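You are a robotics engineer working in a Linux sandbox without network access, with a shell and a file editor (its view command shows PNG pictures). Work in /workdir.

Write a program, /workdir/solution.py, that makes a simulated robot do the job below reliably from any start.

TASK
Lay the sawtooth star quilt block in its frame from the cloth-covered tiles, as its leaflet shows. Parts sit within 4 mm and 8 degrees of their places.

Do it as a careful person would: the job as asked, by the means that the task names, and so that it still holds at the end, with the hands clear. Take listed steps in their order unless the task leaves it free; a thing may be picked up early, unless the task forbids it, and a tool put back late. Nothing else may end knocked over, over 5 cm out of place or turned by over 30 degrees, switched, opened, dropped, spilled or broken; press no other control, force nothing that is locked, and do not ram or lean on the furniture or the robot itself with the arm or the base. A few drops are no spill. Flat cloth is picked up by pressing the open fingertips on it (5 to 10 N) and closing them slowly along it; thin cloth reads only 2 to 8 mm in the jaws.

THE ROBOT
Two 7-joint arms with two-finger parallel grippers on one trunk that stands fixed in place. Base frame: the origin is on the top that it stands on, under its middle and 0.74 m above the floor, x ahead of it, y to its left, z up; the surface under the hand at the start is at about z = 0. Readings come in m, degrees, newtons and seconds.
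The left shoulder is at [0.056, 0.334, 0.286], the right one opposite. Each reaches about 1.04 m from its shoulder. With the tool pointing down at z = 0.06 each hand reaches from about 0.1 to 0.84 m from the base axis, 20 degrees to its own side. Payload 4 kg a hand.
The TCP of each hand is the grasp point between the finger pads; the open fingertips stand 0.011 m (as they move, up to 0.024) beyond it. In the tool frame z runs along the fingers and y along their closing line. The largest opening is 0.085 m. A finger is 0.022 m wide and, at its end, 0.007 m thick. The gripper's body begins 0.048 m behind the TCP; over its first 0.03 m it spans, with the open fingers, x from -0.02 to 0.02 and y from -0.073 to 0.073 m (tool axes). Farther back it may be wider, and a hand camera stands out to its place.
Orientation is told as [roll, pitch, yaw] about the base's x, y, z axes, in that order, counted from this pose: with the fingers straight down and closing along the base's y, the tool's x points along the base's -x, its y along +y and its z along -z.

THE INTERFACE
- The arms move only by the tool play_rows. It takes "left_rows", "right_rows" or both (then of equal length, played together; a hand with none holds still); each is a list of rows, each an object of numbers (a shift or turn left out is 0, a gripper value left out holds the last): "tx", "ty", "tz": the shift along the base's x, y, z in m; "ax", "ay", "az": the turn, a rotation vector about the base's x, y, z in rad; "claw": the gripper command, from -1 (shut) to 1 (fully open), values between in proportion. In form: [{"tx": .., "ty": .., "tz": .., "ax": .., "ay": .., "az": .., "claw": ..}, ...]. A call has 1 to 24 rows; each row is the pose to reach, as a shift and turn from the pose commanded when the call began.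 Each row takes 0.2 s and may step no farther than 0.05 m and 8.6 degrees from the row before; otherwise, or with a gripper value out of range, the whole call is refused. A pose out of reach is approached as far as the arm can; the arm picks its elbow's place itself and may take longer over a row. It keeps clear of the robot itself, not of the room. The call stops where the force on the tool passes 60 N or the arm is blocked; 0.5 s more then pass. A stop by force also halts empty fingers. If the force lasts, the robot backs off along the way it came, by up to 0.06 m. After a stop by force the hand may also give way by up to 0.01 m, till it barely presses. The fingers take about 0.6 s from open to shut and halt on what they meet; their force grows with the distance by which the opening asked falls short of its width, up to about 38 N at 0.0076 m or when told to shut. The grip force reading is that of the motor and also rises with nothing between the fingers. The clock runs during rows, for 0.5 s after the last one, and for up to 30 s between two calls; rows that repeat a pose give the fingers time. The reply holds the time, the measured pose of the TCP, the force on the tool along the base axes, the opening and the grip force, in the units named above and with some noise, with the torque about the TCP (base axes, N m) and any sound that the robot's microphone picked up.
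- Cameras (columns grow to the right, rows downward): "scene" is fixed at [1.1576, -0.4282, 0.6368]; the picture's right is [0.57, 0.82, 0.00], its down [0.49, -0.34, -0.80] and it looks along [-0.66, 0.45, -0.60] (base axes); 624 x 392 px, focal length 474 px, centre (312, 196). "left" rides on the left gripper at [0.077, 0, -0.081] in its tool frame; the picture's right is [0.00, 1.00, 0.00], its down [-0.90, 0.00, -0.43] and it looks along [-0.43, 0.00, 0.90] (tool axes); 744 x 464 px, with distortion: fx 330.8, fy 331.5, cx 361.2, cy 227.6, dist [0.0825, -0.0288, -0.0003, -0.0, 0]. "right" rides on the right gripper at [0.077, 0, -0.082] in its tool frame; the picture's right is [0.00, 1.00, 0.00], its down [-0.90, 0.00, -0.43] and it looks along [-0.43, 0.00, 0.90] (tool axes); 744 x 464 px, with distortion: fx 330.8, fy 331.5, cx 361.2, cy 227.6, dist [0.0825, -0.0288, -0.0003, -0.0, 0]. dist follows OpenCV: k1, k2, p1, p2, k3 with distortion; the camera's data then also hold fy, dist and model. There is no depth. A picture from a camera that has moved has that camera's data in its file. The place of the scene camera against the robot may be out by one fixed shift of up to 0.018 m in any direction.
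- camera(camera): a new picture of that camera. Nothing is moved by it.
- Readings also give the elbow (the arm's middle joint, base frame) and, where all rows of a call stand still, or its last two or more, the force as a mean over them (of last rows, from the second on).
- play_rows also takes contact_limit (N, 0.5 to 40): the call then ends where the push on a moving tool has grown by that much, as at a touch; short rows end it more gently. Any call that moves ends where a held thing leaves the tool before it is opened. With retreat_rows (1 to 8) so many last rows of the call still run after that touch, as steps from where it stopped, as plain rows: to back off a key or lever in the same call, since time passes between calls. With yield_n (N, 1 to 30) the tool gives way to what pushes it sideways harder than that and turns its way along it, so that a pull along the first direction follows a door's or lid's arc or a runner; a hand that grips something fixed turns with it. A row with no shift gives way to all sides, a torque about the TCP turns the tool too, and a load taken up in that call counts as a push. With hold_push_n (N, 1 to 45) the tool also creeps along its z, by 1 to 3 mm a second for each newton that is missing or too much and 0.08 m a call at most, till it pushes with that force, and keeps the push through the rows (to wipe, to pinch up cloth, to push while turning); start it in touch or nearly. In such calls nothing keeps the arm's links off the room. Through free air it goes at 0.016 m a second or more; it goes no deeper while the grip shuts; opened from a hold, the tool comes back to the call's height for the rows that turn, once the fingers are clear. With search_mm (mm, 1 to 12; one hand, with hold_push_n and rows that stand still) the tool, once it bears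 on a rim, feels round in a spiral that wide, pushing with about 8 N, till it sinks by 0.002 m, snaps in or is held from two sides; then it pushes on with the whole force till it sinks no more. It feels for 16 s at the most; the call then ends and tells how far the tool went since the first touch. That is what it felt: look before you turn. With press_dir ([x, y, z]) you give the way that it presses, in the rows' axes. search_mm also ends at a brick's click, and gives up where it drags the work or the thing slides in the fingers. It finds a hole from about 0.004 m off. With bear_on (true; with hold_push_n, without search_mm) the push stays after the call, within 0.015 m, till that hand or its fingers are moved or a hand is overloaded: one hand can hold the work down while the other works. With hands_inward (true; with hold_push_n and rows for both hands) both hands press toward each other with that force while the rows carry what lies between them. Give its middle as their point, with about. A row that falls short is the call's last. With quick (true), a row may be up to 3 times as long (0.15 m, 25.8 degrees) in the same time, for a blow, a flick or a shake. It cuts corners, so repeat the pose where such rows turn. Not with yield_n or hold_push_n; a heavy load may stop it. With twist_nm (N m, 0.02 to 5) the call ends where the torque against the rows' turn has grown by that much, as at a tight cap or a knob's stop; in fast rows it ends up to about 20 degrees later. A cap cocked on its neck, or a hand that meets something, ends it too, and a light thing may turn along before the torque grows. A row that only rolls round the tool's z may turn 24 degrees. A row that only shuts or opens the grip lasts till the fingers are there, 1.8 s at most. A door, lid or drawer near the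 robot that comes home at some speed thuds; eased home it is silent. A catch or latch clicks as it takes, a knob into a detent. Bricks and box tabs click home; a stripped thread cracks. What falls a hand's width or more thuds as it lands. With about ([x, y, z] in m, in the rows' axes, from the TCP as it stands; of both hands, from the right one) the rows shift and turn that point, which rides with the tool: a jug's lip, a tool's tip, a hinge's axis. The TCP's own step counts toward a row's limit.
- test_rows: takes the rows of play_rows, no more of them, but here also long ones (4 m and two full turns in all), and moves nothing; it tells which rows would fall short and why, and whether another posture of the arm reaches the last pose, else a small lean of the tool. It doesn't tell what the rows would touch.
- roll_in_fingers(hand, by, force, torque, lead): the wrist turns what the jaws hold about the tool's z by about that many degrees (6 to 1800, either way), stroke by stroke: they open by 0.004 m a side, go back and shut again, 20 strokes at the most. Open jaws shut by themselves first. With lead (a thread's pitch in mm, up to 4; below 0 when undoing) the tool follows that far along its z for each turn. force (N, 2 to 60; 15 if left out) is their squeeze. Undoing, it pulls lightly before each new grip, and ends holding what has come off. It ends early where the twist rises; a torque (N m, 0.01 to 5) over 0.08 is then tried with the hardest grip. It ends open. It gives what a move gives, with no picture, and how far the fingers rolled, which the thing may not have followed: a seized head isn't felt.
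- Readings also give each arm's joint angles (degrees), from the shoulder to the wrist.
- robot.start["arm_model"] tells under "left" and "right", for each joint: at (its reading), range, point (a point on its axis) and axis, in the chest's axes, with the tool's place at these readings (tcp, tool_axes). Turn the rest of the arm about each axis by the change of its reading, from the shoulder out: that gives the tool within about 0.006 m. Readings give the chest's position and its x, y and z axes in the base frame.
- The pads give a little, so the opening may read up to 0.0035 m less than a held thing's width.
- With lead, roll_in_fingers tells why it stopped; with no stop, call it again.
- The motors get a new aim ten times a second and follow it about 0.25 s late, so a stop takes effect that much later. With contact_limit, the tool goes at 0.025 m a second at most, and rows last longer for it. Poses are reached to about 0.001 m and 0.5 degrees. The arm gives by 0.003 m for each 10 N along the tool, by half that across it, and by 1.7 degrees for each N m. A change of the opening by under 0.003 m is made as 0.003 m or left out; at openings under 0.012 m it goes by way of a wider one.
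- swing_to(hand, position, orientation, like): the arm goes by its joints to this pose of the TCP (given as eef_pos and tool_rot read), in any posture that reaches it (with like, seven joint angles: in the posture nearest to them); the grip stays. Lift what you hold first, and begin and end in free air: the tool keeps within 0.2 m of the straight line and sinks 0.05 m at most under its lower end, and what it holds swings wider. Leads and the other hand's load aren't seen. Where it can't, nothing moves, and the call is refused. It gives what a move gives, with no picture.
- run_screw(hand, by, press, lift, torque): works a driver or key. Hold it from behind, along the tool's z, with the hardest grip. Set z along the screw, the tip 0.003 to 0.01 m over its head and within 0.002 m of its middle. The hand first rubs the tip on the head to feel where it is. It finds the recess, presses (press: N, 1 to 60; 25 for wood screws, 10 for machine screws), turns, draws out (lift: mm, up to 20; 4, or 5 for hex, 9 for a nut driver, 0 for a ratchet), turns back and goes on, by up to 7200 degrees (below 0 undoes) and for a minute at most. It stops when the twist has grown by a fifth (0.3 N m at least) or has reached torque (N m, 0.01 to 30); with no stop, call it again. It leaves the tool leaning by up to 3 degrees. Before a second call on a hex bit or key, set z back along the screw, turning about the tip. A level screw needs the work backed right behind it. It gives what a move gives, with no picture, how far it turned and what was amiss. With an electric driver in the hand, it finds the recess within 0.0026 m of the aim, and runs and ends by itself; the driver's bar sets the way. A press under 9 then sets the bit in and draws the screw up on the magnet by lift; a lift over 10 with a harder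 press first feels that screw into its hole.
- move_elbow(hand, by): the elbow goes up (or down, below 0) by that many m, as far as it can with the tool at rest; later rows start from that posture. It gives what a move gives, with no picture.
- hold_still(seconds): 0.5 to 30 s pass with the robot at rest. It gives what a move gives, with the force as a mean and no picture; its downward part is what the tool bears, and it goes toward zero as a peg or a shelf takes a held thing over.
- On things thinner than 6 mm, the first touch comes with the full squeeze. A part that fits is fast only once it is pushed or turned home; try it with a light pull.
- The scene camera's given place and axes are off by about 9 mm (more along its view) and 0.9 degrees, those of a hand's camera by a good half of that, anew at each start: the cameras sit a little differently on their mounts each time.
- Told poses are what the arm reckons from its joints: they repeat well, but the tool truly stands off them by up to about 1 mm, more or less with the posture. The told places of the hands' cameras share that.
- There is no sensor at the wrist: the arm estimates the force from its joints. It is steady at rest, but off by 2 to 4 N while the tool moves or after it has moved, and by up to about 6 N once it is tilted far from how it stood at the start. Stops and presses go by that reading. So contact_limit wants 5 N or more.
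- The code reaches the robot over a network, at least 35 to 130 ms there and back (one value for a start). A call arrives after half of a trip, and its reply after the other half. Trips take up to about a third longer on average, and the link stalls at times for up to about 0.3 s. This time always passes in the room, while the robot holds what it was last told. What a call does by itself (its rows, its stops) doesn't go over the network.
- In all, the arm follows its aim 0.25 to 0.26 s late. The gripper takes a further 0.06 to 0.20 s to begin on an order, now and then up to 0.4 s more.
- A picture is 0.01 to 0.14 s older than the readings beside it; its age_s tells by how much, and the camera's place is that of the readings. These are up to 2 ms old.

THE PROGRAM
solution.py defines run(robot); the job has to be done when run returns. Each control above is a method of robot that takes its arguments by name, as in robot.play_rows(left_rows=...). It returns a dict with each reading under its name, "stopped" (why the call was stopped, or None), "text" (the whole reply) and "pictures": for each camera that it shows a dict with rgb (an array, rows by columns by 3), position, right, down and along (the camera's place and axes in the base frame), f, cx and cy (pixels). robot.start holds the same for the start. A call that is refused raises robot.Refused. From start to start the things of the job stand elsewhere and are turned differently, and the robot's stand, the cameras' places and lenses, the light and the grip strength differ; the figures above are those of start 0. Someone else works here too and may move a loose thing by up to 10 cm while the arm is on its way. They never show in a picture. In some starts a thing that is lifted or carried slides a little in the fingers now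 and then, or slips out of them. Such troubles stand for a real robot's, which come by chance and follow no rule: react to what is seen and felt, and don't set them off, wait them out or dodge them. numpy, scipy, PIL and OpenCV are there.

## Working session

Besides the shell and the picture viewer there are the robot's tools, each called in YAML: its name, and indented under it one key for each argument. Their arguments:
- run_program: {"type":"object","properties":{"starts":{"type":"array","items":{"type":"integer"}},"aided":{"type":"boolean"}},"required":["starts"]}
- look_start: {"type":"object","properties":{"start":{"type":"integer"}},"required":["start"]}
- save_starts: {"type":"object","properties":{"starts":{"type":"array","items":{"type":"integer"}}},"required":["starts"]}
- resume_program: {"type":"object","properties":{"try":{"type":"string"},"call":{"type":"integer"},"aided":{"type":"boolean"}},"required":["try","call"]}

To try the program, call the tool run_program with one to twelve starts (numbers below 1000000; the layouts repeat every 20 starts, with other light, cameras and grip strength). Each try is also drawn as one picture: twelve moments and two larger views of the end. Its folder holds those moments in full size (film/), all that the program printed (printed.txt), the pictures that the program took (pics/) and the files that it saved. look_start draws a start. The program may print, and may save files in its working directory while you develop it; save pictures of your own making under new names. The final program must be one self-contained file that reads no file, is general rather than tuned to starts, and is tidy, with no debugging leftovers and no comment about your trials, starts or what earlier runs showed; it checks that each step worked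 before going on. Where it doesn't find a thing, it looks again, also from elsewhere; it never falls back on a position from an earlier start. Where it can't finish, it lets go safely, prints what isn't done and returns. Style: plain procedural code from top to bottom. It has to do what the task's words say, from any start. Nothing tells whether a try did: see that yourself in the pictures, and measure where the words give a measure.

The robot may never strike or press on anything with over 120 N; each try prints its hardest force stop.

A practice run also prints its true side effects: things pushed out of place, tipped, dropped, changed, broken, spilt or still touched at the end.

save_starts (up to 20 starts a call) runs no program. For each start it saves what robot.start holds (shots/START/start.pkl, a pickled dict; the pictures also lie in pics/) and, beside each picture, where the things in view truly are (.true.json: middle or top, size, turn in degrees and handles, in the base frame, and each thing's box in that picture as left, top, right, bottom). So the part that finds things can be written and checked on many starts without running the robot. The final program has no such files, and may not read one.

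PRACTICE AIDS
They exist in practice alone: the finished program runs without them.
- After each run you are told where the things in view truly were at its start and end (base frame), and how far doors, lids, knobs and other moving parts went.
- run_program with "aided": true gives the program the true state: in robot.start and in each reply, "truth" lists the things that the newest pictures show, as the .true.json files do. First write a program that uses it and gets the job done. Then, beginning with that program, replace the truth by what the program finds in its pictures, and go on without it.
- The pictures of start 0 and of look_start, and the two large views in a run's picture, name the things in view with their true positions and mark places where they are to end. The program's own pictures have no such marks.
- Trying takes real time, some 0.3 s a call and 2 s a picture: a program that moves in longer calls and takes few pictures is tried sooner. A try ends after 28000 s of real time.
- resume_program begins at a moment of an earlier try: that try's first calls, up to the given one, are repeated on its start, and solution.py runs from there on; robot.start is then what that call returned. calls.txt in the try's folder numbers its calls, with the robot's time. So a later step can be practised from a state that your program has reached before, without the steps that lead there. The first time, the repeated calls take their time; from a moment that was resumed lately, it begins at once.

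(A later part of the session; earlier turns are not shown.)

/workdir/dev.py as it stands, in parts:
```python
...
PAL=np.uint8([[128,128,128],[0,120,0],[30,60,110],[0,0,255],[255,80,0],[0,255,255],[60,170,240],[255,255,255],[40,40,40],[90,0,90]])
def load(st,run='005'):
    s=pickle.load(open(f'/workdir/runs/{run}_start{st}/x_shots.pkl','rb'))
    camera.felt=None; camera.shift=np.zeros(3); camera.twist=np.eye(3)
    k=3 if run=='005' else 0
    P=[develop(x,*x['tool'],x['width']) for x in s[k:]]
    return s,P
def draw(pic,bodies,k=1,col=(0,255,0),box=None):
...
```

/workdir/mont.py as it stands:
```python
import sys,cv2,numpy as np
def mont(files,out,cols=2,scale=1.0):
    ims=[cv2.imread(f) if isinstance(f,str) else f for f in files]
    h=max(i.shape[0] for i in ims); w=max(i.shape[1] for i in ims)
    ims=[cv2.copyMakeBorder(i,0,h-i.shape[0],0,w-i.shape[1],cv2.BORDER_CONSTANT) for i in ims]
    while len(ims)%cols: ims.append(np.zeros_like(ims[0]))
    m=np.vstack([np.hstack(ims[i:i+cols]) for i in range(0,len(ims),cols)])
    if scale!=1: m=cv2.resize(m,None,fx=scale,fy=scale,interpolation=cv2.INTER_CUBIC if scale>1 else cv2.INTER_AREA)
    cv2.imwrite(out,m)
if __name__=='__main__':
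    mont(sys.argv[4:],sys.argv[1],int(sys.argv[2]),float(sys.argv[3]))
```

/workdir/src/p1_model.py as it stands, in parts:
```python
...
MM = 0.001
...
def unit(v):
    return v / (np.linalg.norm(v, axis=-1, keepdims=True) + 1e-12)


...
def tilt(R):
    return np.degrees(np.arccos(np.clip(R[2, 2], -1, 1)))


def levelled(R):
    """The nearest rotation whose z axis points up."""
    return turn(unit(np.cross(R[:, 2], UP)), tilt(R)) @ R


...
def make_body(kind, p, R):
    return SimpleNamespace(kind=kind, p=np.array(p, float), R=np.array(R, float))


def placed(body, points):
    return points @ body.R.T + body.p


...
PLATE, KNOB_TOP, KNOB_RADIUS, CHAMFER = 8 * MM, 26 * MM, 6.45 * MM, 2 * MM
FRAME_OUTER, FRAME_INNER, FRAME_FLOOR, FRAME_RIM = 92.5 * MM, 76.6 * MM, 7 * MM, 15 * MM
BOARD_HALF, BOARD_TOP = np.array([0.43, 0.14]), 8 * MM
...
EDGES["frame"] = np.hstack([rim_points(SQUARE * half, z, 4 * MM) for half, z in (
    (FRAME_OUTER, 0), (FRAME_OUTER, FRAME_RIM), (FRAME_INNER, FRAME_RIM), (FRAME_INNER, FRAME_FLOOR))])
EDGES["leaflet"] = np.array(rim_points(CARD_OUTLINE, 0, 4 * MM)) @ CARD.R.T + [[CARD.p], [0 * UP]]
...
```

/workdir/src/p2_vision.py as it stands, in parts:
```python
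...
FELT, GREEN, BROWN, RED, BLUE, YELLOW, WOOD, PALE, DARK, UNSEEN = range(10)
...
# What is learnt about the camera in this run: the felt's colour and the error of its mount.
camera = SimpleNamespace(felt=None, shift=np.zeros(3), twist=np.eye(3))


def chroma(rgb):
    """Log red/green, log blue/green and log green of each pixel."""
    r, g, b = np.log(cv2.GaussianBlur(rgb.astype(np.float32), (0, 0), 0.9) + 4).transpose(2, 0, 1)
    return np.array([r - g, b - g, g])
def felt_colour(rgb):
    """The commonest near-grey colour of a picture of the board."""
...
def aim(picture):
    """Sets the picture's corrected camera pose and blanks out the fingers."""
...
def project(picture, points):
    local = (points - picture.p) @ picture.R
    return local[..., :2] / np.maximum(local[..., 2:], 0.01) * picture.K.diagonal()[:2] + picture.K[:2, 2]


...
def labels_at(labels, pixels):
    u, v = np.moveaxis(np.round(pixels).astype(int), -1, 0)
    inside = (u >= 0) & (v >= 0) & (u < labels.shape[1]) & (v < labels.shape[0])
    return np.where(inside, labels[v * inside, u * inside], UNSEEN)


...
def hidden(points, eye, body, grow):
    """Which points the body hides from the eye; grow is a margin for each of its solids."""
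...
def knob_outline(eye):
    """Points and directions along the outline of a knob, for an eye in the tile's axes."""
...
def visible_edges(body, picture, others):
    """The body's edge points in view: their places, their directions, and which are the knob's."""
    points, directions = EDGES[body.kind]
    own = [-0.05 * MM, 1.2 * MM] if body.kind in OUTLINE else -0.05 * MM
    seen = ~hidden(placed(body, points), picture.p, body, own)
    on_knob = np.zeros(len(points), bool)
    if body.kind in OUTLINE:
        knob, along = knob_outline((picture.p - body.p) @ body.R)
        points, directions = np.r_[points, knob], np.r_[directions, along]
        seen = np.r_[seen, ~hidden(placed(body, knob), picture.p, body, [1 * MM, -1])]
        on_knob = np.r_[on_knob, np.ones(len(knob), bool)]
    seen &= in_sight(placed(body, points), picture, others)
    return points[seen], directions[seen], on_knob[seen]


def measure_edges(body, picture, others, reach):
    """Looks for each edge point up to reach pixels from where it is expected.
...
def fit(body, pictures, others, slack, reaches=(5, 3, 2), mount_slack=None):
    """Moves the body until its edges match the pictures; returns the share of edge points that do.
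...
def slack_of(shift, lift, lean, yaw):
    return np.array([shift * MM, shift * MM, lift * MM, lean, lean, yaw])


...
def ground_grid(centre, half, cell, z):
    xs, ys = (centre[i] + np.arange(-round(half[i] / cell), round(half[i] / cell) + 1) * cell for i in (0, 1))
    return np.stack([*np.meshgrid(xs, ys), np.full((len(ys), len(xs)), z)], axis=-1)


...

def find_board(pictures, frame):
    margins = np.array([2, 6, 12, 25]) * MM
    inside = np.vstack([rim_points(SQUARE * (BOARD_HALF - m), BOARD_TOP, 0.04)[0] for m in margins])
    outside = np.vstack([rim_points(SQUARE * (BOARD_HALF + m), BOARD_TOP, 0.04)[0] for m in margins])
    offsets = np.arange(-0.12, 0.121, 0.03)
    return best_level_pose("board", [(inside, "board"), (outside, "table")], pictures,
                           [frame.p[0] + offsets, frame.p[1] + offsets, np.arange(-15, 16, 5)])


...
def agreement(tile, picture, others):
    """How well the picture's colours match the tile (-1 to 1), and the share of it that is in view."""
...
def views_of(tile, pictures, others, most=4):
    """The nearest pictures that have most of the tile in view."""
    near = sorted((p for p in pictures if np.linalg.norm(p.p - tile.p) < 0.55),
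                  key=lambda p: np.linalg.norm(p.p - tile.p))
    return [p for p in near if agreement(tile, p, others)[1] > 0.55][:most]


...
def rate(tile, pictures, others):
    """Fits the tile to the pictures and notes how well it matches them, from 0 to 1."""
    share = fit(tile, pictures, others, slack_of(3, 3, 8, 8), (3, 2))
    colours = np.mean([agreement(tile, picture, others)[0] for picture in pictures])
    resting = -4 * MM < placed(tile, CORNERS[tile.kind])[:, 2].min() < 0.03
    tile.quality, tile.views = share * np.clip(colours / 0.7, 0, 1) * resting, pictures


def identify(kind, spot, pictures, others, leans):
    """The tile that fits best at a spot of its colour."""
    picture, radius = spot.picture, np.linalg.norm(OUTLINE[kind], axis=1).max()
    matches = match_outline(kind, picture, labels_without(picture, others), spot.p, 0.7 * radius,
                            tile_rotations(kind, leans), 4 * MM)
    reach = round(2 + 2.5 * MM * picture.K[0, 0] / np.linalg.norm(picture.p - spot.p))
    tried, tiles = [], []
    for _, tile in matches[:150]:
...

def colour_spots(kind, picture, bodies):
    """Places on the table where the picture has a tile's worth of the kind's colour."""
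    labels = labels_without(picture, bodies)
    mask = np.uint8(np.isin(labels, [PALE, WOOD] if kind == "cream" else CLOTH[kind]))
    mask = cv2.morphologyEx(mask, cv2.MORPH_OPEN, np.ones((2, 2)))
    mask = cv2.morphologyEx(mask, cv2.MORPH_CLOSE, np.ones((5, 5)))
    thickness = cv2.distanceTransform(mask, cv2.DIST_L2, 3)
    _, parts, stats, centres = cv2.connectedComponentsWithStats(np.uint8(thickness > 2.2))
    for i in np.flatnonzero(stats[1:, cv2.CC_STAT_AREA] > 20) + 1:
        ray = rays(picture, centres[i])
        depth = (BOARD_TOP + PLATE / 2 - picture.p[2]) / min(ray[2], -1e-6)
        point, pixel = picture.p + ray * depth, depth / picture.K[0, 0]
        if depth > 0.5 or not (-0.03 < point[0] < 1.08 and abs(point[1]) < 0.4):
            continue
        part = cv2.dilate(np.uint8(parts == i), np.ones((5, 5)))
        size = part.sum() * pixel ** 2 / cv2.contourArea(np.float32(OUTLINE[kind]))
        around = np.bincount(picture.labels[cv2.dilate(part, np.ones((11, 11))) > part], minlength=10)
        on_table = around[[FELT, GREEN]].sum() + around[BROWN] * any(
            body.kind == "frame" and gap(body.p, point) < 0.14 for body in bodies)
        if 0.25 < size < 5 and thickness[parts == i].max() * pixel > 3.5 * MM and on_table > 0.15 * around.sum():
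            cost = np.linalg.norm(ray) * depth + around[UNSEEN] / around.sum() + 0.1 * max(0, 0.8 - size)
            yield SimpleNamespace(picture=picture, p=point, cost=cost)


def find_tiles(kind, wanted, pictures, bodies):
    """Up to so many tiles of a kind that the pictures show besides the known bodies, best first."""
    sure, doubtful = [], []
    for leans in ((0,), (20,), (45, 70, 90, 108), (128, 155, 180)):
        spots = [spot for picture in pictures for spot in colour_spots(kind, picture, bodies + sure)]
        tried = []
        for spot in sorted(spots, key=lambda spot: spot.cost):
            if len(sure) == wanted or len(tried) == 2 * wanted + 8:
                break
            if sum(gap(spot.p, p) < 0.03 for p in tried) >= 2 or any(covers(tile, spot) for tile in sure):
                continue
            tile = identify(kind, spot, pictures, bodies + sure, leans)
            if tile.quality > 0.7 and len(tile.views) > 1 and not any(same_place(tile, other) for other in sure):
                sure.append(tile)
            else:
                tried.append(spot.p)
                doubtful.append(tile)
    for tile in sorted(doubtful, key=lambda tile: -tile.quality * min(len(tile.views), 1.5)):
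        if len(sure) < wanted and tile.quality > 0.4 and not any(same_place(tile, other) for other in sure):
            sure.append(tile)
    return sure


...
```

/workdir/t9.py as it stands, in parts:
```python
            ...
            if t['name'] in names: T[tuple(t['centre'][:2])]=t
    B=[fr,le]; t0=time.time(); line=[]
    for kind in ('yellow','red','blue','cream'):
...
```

View /workdir/v/a.png

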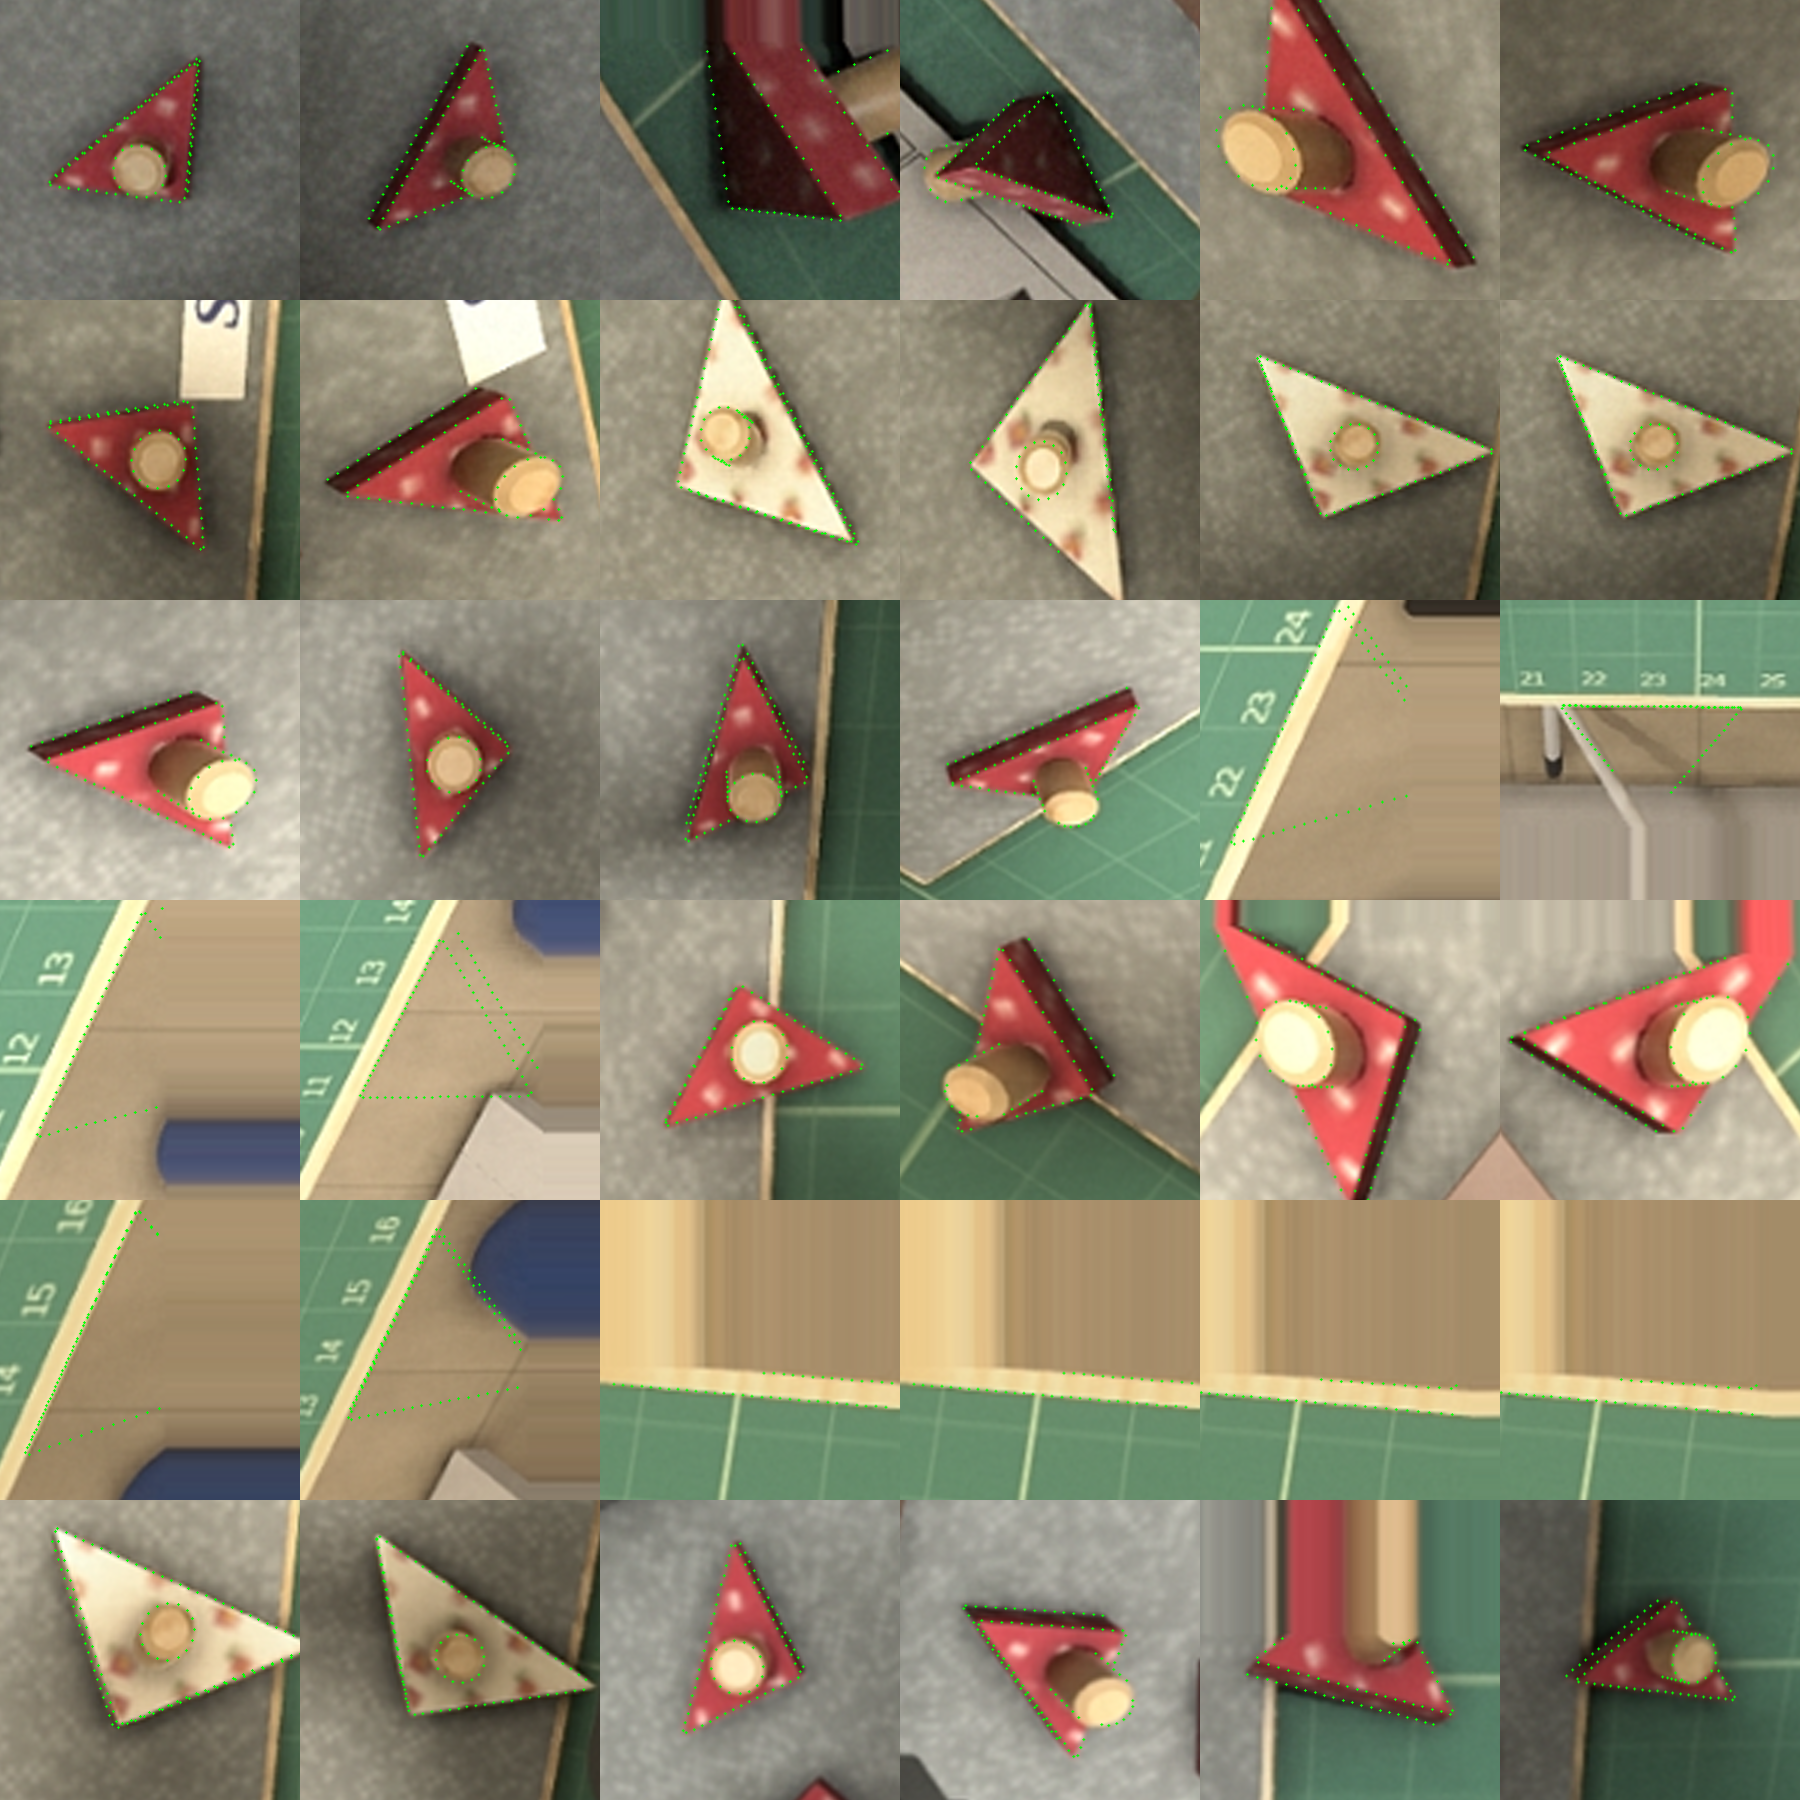

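```bash
cd /workdir && python - <<'E'
s=open('src/p2_vision.py').read()
s=s.replace('''    own = [-0.05 * MM, 1.2 * MM] if body.kind in OUTLINE else -0.05 * MM
    seen = ~hidden(placed(body, points), picture.p, body, own)
    on_knob = np.zeros(len(points), bool)
    if body.kind in OUTLINE:
        knob, along = knob_outline((picture.p - body.p) @ body.R)
''','''    eye = (picture.p - body.p) @ body.R
    own = [-0.05 * MM, 1.2 * MM] if body.kind in OUTLINE else -0.05 * MM
    seen = ~hidden(placed(body, points), picture.p, body, own)
    # The foot of a wall that is seen nearly edge-on can't be told from its top.
    top = FRAME_RIM if body.kind == "frame" else PLATE if eye[2] > 0 else 0
    wall = np.abs(np.sum(np.cross(directions, UP) * unit(eye - points), axis=1) * (points[:, 2] - top))
    seen &= (points[:, 2] == top) | (wall * picture.K[0, 0] / np.linalg.norm(eye) > 3.5) | (body.kind == "leaflet")
    on_knob = np.zeros(len(points), bool)
    if body.kind in OUTLINE:
        knob, along = knob_outline(eye)
''')
s=s.replace('''    share = fit(tile, pictures, others, slack_of(3, 3, 8, 8), (3, 2))
    colours = np.mean([agreement(tile, picture, others)[0] for picture in pictures])
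    resting = -4 * MM < placed(tile, CORNERS[tile.kind])[:, 2].min() < 0.03
    tile.quality, tile.views = share * np.clip(colours / 0.7, 0, 1) * resting, pictures
''','''    share = fit(tile, pictures, others, slack_of(3, 3, 8, 8), (3, 2))
    level = min((0, BOARD_TOP, BOARD_TOP + FRAME_FLOOR), key=lambda z: abs(z - tile.p[2]))
    if tilt(tile.R) < 9:
        sight = unit(pictures[0].p - tile.p)
        flat = make_body(tile.kind, tile.p + sight * (level - tile.p[2]) / sight[2], levelled(tile.R))
        flat_share = fit(flat, pictures, others, slack_of(2, 0.2, 0.01, 4), (3, 2))
        if flat_share > share - 0.06:
            tile.p, tile.R, share = flat.p, flat.R, flat_share
    colours, in_view = np.transpose([agreement(tile, picture, others) for picture in pictures])
    resting = -4 * MM < placed(tile, CORNERS[tile.kind])[:, 2].min() < 0.03
    tile.quality = share * np.clip(colours.mean() / 0.65, 0, 1) * min(1, in_view.max() / 0.6) * resting
    tile.views = pictures
''')
s=s.replace('''        on_table = around[[FELT, GREEN]].sum() + around[BROWN] * any(
            body.kind == "frame" and gap(body.p, point) < 0.14 for body in bodies)
        if 0.25 < size < 5 and thickness[parts == i].max() * pixel > 3.5 * MM and on_table > 0.15 * around.sum():
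''','''        if 0.25 < size < 5 and thickness[parts == i].max() * pixel > 3.5 * MM:
''')
s=s.replace('''        if depth > 0.5 or not (-0.03 < point[0] < 1.08 and abs(point[1]) < 0.4):
            continue
''','''        if depth > 0.5 or not on_table(point):
            continue
''')
s=s.replace('''def colour_spots(''','''def on_table(point):
    """Whether the point lies within the table top that the pictures have shown."""
    return cv2.pointPolygonTest(room.table, (point[0], point[1]), True) > 0.012


def colour_spots(''')
s=s.replace('''def find_board(''','''def find_table(pictures):
    """The outline of the green table top."""
    grid = ground_grid([0.5, 0], [0.75, 0.7], 0.01, 0)
    seen = np.array([labels_at(picture.labels, project(picture, grid)) for picture in pictures])
    green = np.uint8(np.sum(seen == GREEN, axis=0) > 0.6 * np.sum(seen != UNSEEN, axis=0))
    green = cv2.morphologyEx(green, cv2.MORPH_OPEN, np.ones((4, 4)))
    _, parts = cv2.connectedComponents(cv2.dilate(green, np.ones((3, 3))))
    largest = np.bincount(parts[green > 0]).argmax()
    return cv2.convexHull(np.float32(grid[(green > 0) & (parts == largest)][:, :2]))


def find_board(''')
s=s.replace('''twist=np.eye(3))

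''','''twist=np.eye(3))

# What is known of the room. The tiles are those lying about or laid, without the one in the hand.
room = SimpleNamespace(table=None, board=None, leaflet=None, frame=None, tiles=[])

''',1)
open('src/p2_vision.py','w').write(s)
s=open('t9.py').read()
s=s.replace("B=[fr,le];","room.table=find_table(P); print(room.table[:,0].min(0),room.table[:,0].max(0)); B=[fr,le];").replace("            if bad:","            if np.linalg.norm(e)>40 and kind=='red' and b.quality>.75: continue\n            if bad:")
open('t9.py','w').write(s)
E
timeout 500 python t9.py 0,2,4,11,12,18
```

```text
[-0.03 -0.35] [1.14 0.42]
0 9.1 15 [0.8283 0.1737 0.9248] [1.3233 0.9571 0.9624]
[-0.03 -0.35] [1.13 0.41]
  COUNT red 6
  COUNT blue 3
   cream [0.8134 0.05   0.011 ] q 0.88 tilt 1 0 e [0.7 0.1 2.9] 0.2 3
   cream [ 0.8654 -0.0603  0.0251] q 1.0 tilt 154 0 e [ 3.5  3.  -8.7] -176.4 1
2 31.6 10 [0.6885 0.0609 0.9324] [1.1456 0.4501 0.9904]
[-0.04 -0.35] [1.14 0.42]
   cream [ 0.8619 -0.0954  0.0236] q 0.98 tilt 171 0 e [ -1.6   3.3 -10.6] 179.8 1
   cream [ 0.7148 -0.0145  0.0083] q 0.54 tilt 0 0 e [0.1 0.6 0.3] -0.0 4
4 31.0 13 [0.8794 0.1138 0.8874] [1.2485 0.8886 0.9815]
[-0.08 -0.35] [1.09 0.42]
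  COUNT red 7
  COUNT blue 2
  COUNT cream 2
11 38.9 10 [0.5644 0.1035 0.8634] [1.1318 0.5789 0.9439]
[-0.03 -0.35] [1.13 0.41]
   red [0.1148 0.0785 0.0058] q 0.73 tilt 20 23 e [ 0.6 -0.5 -0.4] -0.5 3
12 6.1 14 [0.5671 0.0728 0.9299] [1.0834 0.7026 0.9765]
[-0.03 -0.35] [1.13 0.41]
   cream [0.8569 0.1737 0.0077] q 0.97 tilt 12 12 e [ 0.1 -0.6  2.2] 0.4 3
18 6.8 14 [0.6079 0.0827 0.9185] [1.0366 1.1569 0.9635]
```

View /workdir/v/a.png

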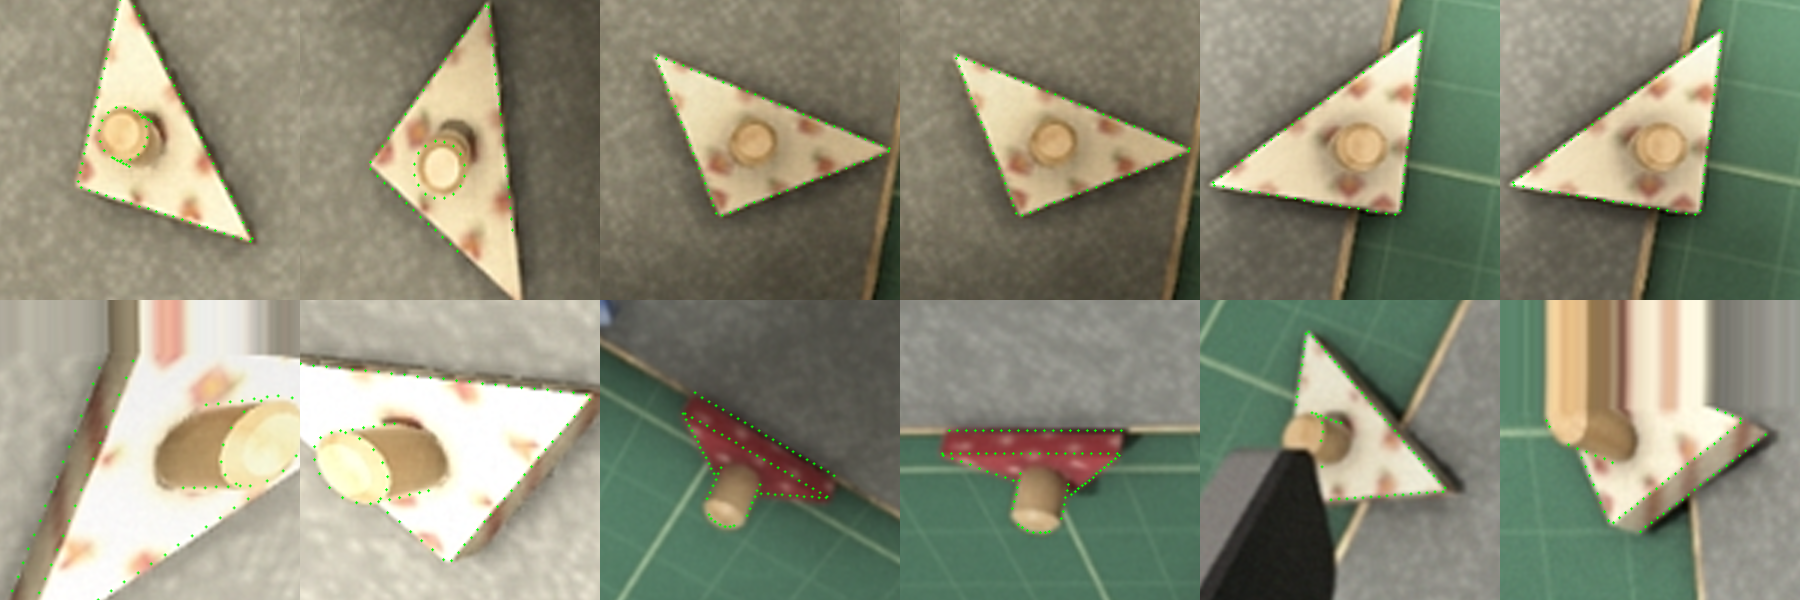

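```bash
cd /workdir && python - <<'E'
s=open('src/p2_vision.py').read()
s=s.replace('''    green = cv2.morphologyEx(green, cv2.MORPH_OPEN, np.ones((4, 4)))
    _, parts = cv2.connectedComponents(cv2.dilate(green, np.ones((3, 3))))
    largest = np.bincount(parts[green > 0]).argmax()
    return cv2.convexHull(np.float32(grid[(green > 0) & (parts == largest)][:, :2]))
''','''    green = cv2.morphologyEx(green, cv2.MORPH_OPEN, np.ones((5, 5)))
    return cv2.convexHull(np.float32(grid[green > 0][:, :2]))
''')
s=s.replace('''min(1, in_view.max() / 0.6) * resting
''','''min(1, in_view.max() / 0.6) * resting
    tile.quality *= 0.75 if tilt(tile.R) > 100 and len(pictures) == 1 else 1
''')
s=s.replace("if tile.quality > 0.7 and len(tile.views) > 1 and not","if tile.quality > (0.7 if len(tile.views) > 1 else 0.8) and not")
open('src/p2_vision.py','w').write(s)
E
timeout 500 python t9.py 0,2,4,11,12,18
cat > t11.py <<'E'
from dev import *
import collections
for st in (0,2,4,11,12,18):
    s,P=load(st); c,fr,bo,le=pickle.load(open(f'v/cal{st}.pkl','rb')); camera.__dict__.update(c.__dict__)
    for p in P: aim(p)
    B=pickle.load(open(f'v/bodies{st}.pkl','rb')); R=collections.defaultdict(list)
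    for b in B:
        if b.kind=='leaflet' or tilt(b.R)>1: continue
        O=[o for o in B if o is not b]
        for p in P:
            if np.linalg.norm(p.p-b.p)>.33: continue
            X,N,n=measure_edges(b,p,O,3)
            if len(X)<10: continue
            W=placed(b,X); e=(((W-p.p)@p.R)*N).sum(1); Nw=N@p.R.T
            cen=np.where((X[:,2]>PLATE+1e-6)[:,None]&(b.kind!='frame'),UP*.022,UP*.004)
            sg=np.sign(((W-placed(b,cen))*Nw).sum(1)); e=-e*sg
            for x,v in zip(X,e):
                k=(b.kind+(str(round(abs(x[:2]).max()*1e3)) if b.kind=='frame' else ''),round(x[2]*1e3)) if b.kind=='frame' or x[2]<=PLATE else ('knob','side' if x[2]<.023 else 'top')
                R[k].append(v)
    print(st,' '.join(f'{k[0]}/{k[1]}:{np.median(v):.2f}' for k,v in sorted(R.items(),key=lambda t:str(t[0]))))
E
python t11.py
```

```text
[-0.04 -0.36] [1.13 0.41]
0 9.5 15 [0.8283 0.1737 0.9248] [1.3233 0.9571 0.9624]
[-0.04 -0.36] [1.12 0.4 ]
   cream [0.8134 0.05   0.011 ] q 0.88 tilt 1 0 e [0.7 0.1 2.9] 0.2 3
2 7.5 14 [0.6959 0.0806 0.9313] [1.187  0.5187 0.9904]
[-0.04 -0.36] [1.13 0.41]
   cream [ 0.7148 -0.0145  0.0083] q 0.54 tilt 0 0 e [0.1 0.6 0.3] -0.0 4
4 30.0 14 [0.8545 0.1057 0.8931] [1.2485 0.8886 0.9815]
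[-0.1  -0.36] [1.08 0.41]
  COUNT cream 2
11 36.5 13 [0.5559 0.1271 0.8544] [1.1318 0.6179 0.9439]
[-0.04 -0.36] [1.12 0.4 ]
   red [0.1148 0.0785 0.0058] q 0.73 tilt 20 23 e [ 0.6 -0.5 -0.4] -0.5 3
12 6.1 14 [0.5671 0.0728 0.9299] [1.0834 0.7026 0.9765]
[-0.04 -0.36] [1.12 0.4 ]
   cream [0.8569 0.1737 0.0077] q 0.97 tilt 12 12 e [ 0.1 -0.6  2.2] 0.4 3
18 6.4 14 [0.6079 0.0827 0.9185] [1.0366 1.1569 0.9635]
0 blue/0:0.03 blue/8:-0.08 cream/0:0.32 cream/8:0.01 frame77/15:0.20 frame77/7:0.55 frame92/15:-0.29 knob/side:-0.17 knob/top:-0.09 red/0:-0.07 red/8:-0.13 yellow/0:0.23 yellow/8:0.03
2 blue/0:0.09 blue/8:-0.12 cream/8:0.01 frame77/15:0.14 frame77/7:0.56 frame92/15:-0.36 knob/side:-0.28 knob/top:-0.16 red/0:-0.10 red/8:-0.08 yellow/0:0.06 yellow/8:0.19
4 blue/0:-0.04 blue/8:-0.04 cream/0:-0.00 cream/8:0.03 frame77/15:0.17 frame77/7:0.47 frame92/15:-0.36 knob/side:-0.21 knob/top:-0.09 red/0:-0.09 red/8:-0.12 yellow/0:0.22 yellow/8:0.10
11 blue/0:0.07 blue/8:-0.05 cream/8:0.05 frame77/15:0.15 frame77/7:0.63 frame92/15:-0.28 knob/side:-0.35 knob/top:-0.01 red/0:-0.20 red/8:-0.13 yellow/0:0.15 yellow/8:0.06
12 blue/0:-0.27 blue/8:0.02 cream/0:0.05 cream/8:0.10 frame77/15:0.09 frame77/7:0.71 frame92/15:-0.27 knob/side:-0.42 knob/top:-0.04 red/0:-0.18 red/8:-0.10 yellow/0:0.32 yellow/8:0.04
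18 blue/0:-0.21 blue/8:-0.04 cream/8:0.11 frame77/15:0.09 frame77/7:0.69 frame92/15:-0.30 knob/side:-0.19 knob/top:-0.07 red/0:-0.23 red/8:-0.06 yellow/0:0.17 yellow/8:0.03
```

```bash
cd /workdir && python - <<'E'
s=open('src/p1_model.py').read()
s=s.replace("92.5 * MM, 76.6 * MM","92.4 * MM, 76.7 * MM").replace(", (FRAME_INNER, FRAME_RIM), (FRAME_INNER, FRAME_FLOOR))])",", (FRAME_INNER, FRAME_RIM))])")
open('src/p1_model.py','w').write(s)
E
cat > t12.py <<'E'
from dev import *
out=[]
for st,idx in ((11,(11,12,13)),(4,(2,3,11))):
    s,P=load(st); c,fr,bo,le=pickle.load(open(f'v/cal{st}.pkl','rb')); camera.__dict__.update(c.__dict__)
    for p in P: aim(p)
    B=pickle.load(open(f'v/bodies{st}.pkl','rb'))
    out+=[draw(P[i],B) for i in idx]+[PAL[P[i].labels] for i in idx]
    for b in B:
        if b.kind=='cream':
            O=[o for o in B if o is not b]
            print(st,b.p,[(np.round(agreement(b,v,O),2),round(fit(make_body('cream',b.p,b.R),[v],O,slack_of(.01,.01,.01,.01),(2,)),2)) for v in views_of(b,P,O)])
mont(out,'v/a.png',3,.8)
E
python t12.py
```

```text
11 [ 0.8104 -0.0714  0.0081] [(array([0.8, 1. ]), np.float64(0.98)), (array([0.83, 1.  ]), np.float64(0.92)), (array([-0.11,  1.  ]), np.float64(0.96))]
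11 [0.8548 0.1435 0.0081] [(array([0.51, 1.  ]), np.float64(0.97)), (array([1.01, 0.79]), np.float64(0.86)), (array([0.05, 1.  ]), np.float64(0.88))]
4 [0.8289 0.1409 0.0081] [(array([0.8 , 0.97]), np.float64(0.93)), (array([-0.08,  1.  ]), np.float64(0.97)), (array([0.74, 1.  ]), np.float64(0.96)), (array([0.71, 0.79]), np.float64(0.65))]
4 [ 0.8626 -0.0964  0.008 ] [(array([0.74, 1.  ]), np.float64(0.97))]
4 [0.9329 0.0117 0.008 ] [(array([0.9, 1. ]), np.float64(0.98)), (array([0.03, 1.  ]), np.float64(0.93))]
4 [ 0.7148 -0.0145  0.0083] [(array([0.19, 0.92]), np.float64(0.59)), (array([0.83, 0.95]), np.float64(0.96)), (array([0.79, 1.  ]), np.float64(0.93)), (array([-0.32,  1.  ]), np.float64(0.86))]
```

View /workdir/v/a.png

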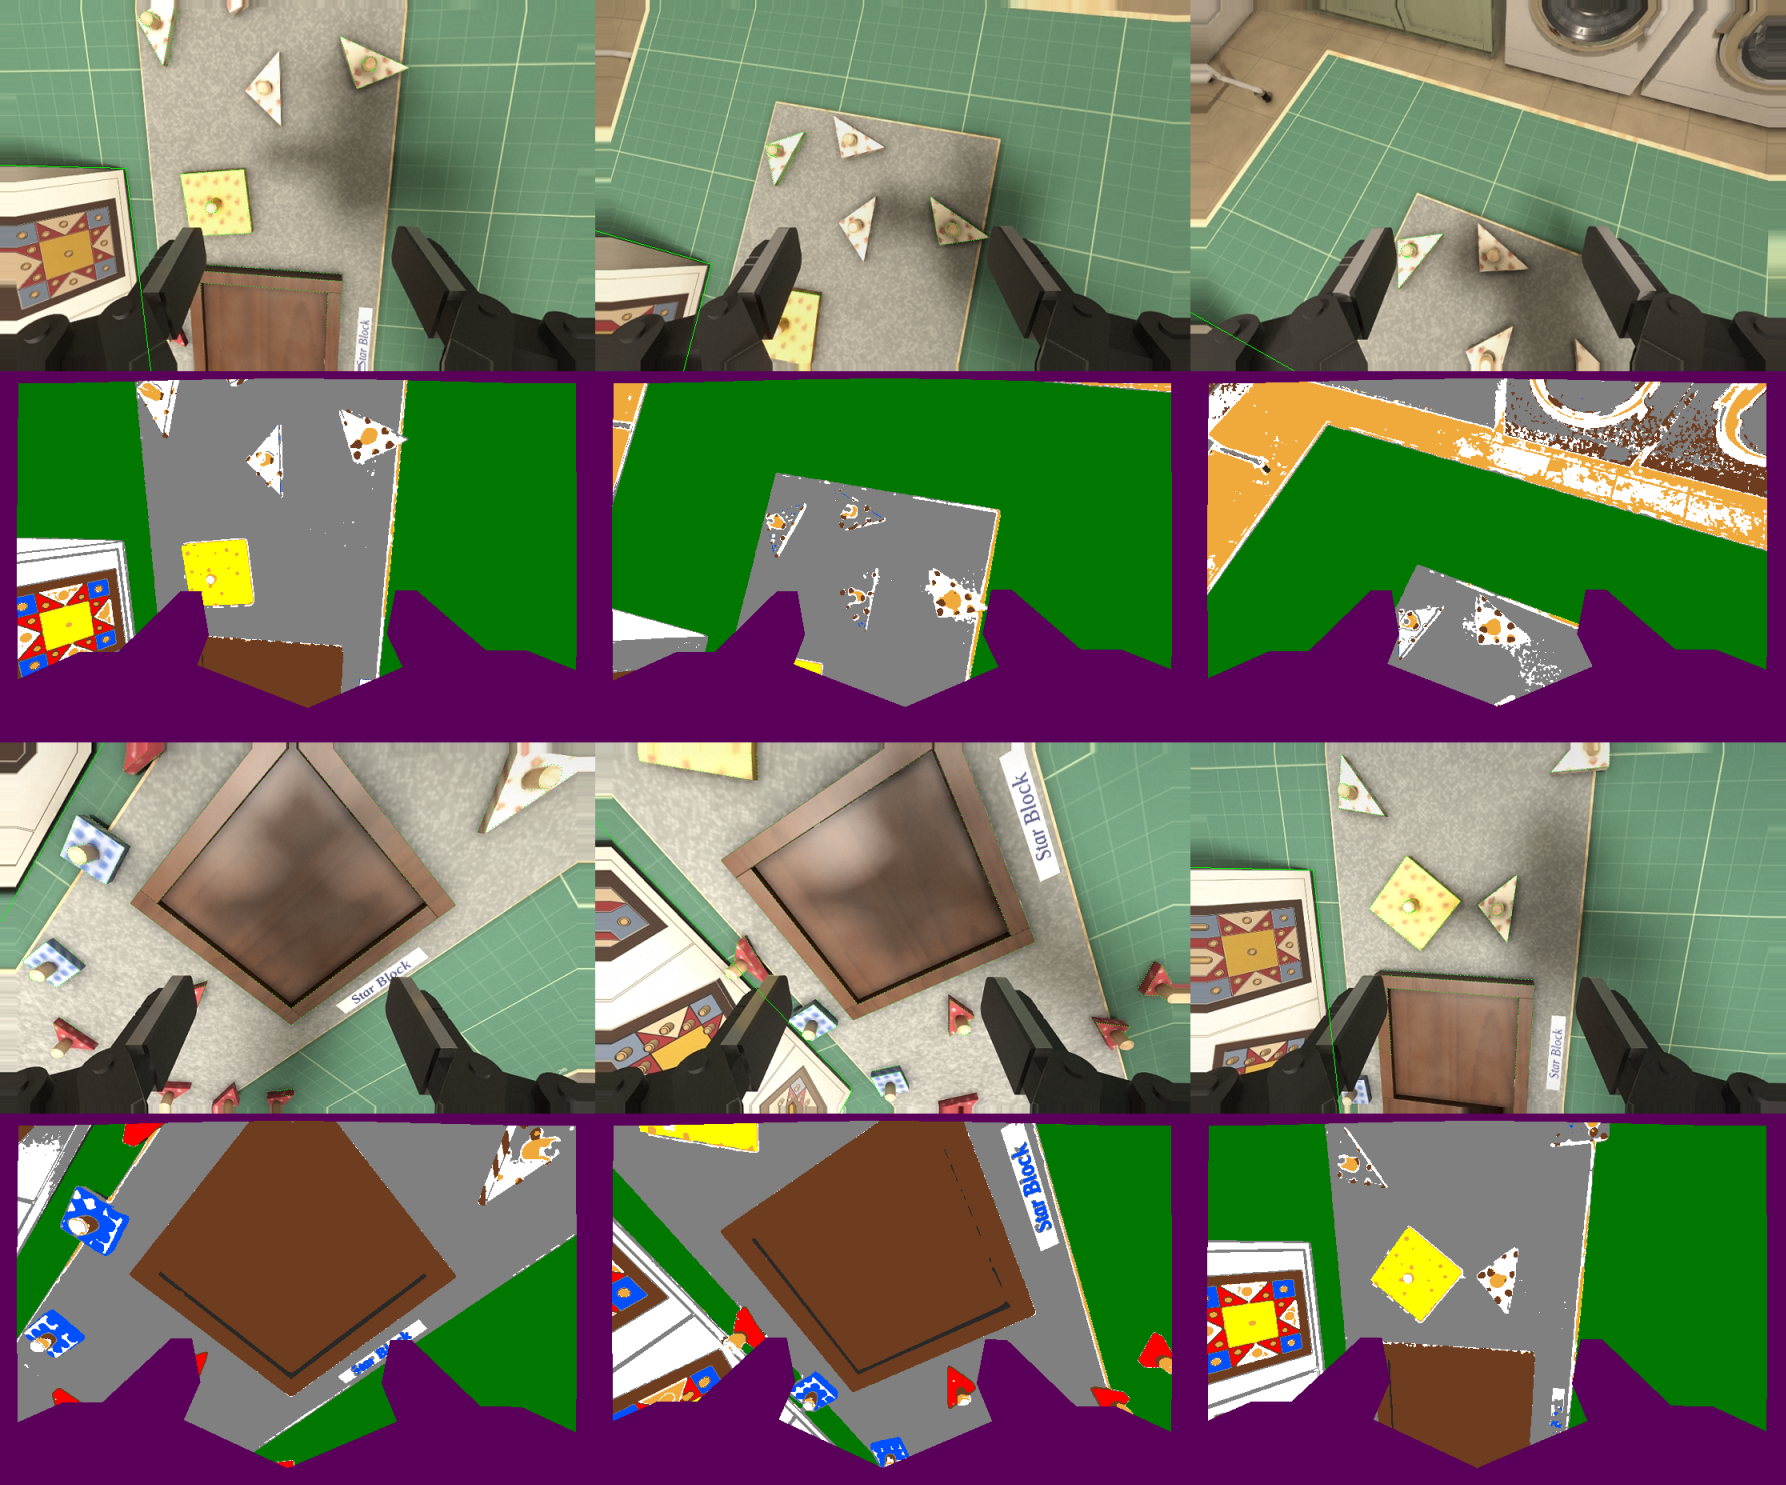

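```bash
cd /workdir && cat > t13.py <<'E'
from dev import *
for st in (11,4,2,0):
    s,P=load(st)
    print(st,[ (int(np.exp(felt_colour(p.rgb)[2])),tuple(int(v) for v in np.percentile(cv2.blur(p.rgb,(3,3))[:300].reshape(-1,3),99.95,axis=0))) for p in P[::2]+[P[13]]])
s,P=load(11)
print(P[12].rgb[170:180:2,325:345:3].reshape(-1,3)[::3].tolist(), P[12].rgb[230,300:330:6].tolist())
E
python t13.py
```

```text
11 [(181, (247, 241, 238)), (207, (255, 255, 255)), (191, (245, 245, 225)), (182, (248, 244, 235)), (179, (253, 238, 224)), (198, (255, 255, 246)), (180, (248, 241, 236)), (178, (251, 245, 218))]
4 [(190, (252, 245, 242)), (212, (255, 255, 255)), (212, (255, 255, 255)), (211, (255, 255, 255)), (189, (255, 254, 248)), (203, (255, 255, 255)), (190, (255, 252, 249)), (198, (255, 255, 240))]
2 [(153, (252, 242, 208)), (173, (255, 245, 197)), (150, (243, 232, 201)), (163, (255, 236, 214)), (151, (223, 191, 154)), (159, (252, 245, 220)), (145, (238, 230, 199)), (153, (251, 242, 207))]
0 [(122, (197, 189, 174)), (135, (216, 209, 199)), (133, (219, 207, 191)), (122, (196, 176, 175)), (105, (169, 150, 145)), (135, (210, 203, 192)), (130, (215, 206, 189)), (128, (205, 187, 167))]
[[132, 99, 70], [238, 238, 224], [136, 126, 108], [239, 240, 226], [227, 176, 146], [218, 205, 174], [237, 217, 190], [198, 170, 130], [238, 239, 230], [238, 239, 230], [239, 238, 219], [237, 238, 228]] [[189, 183, 163], [168, 161, 143], [184, 177, 157], [172, 165, 146], [173, 165, 146]]
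```

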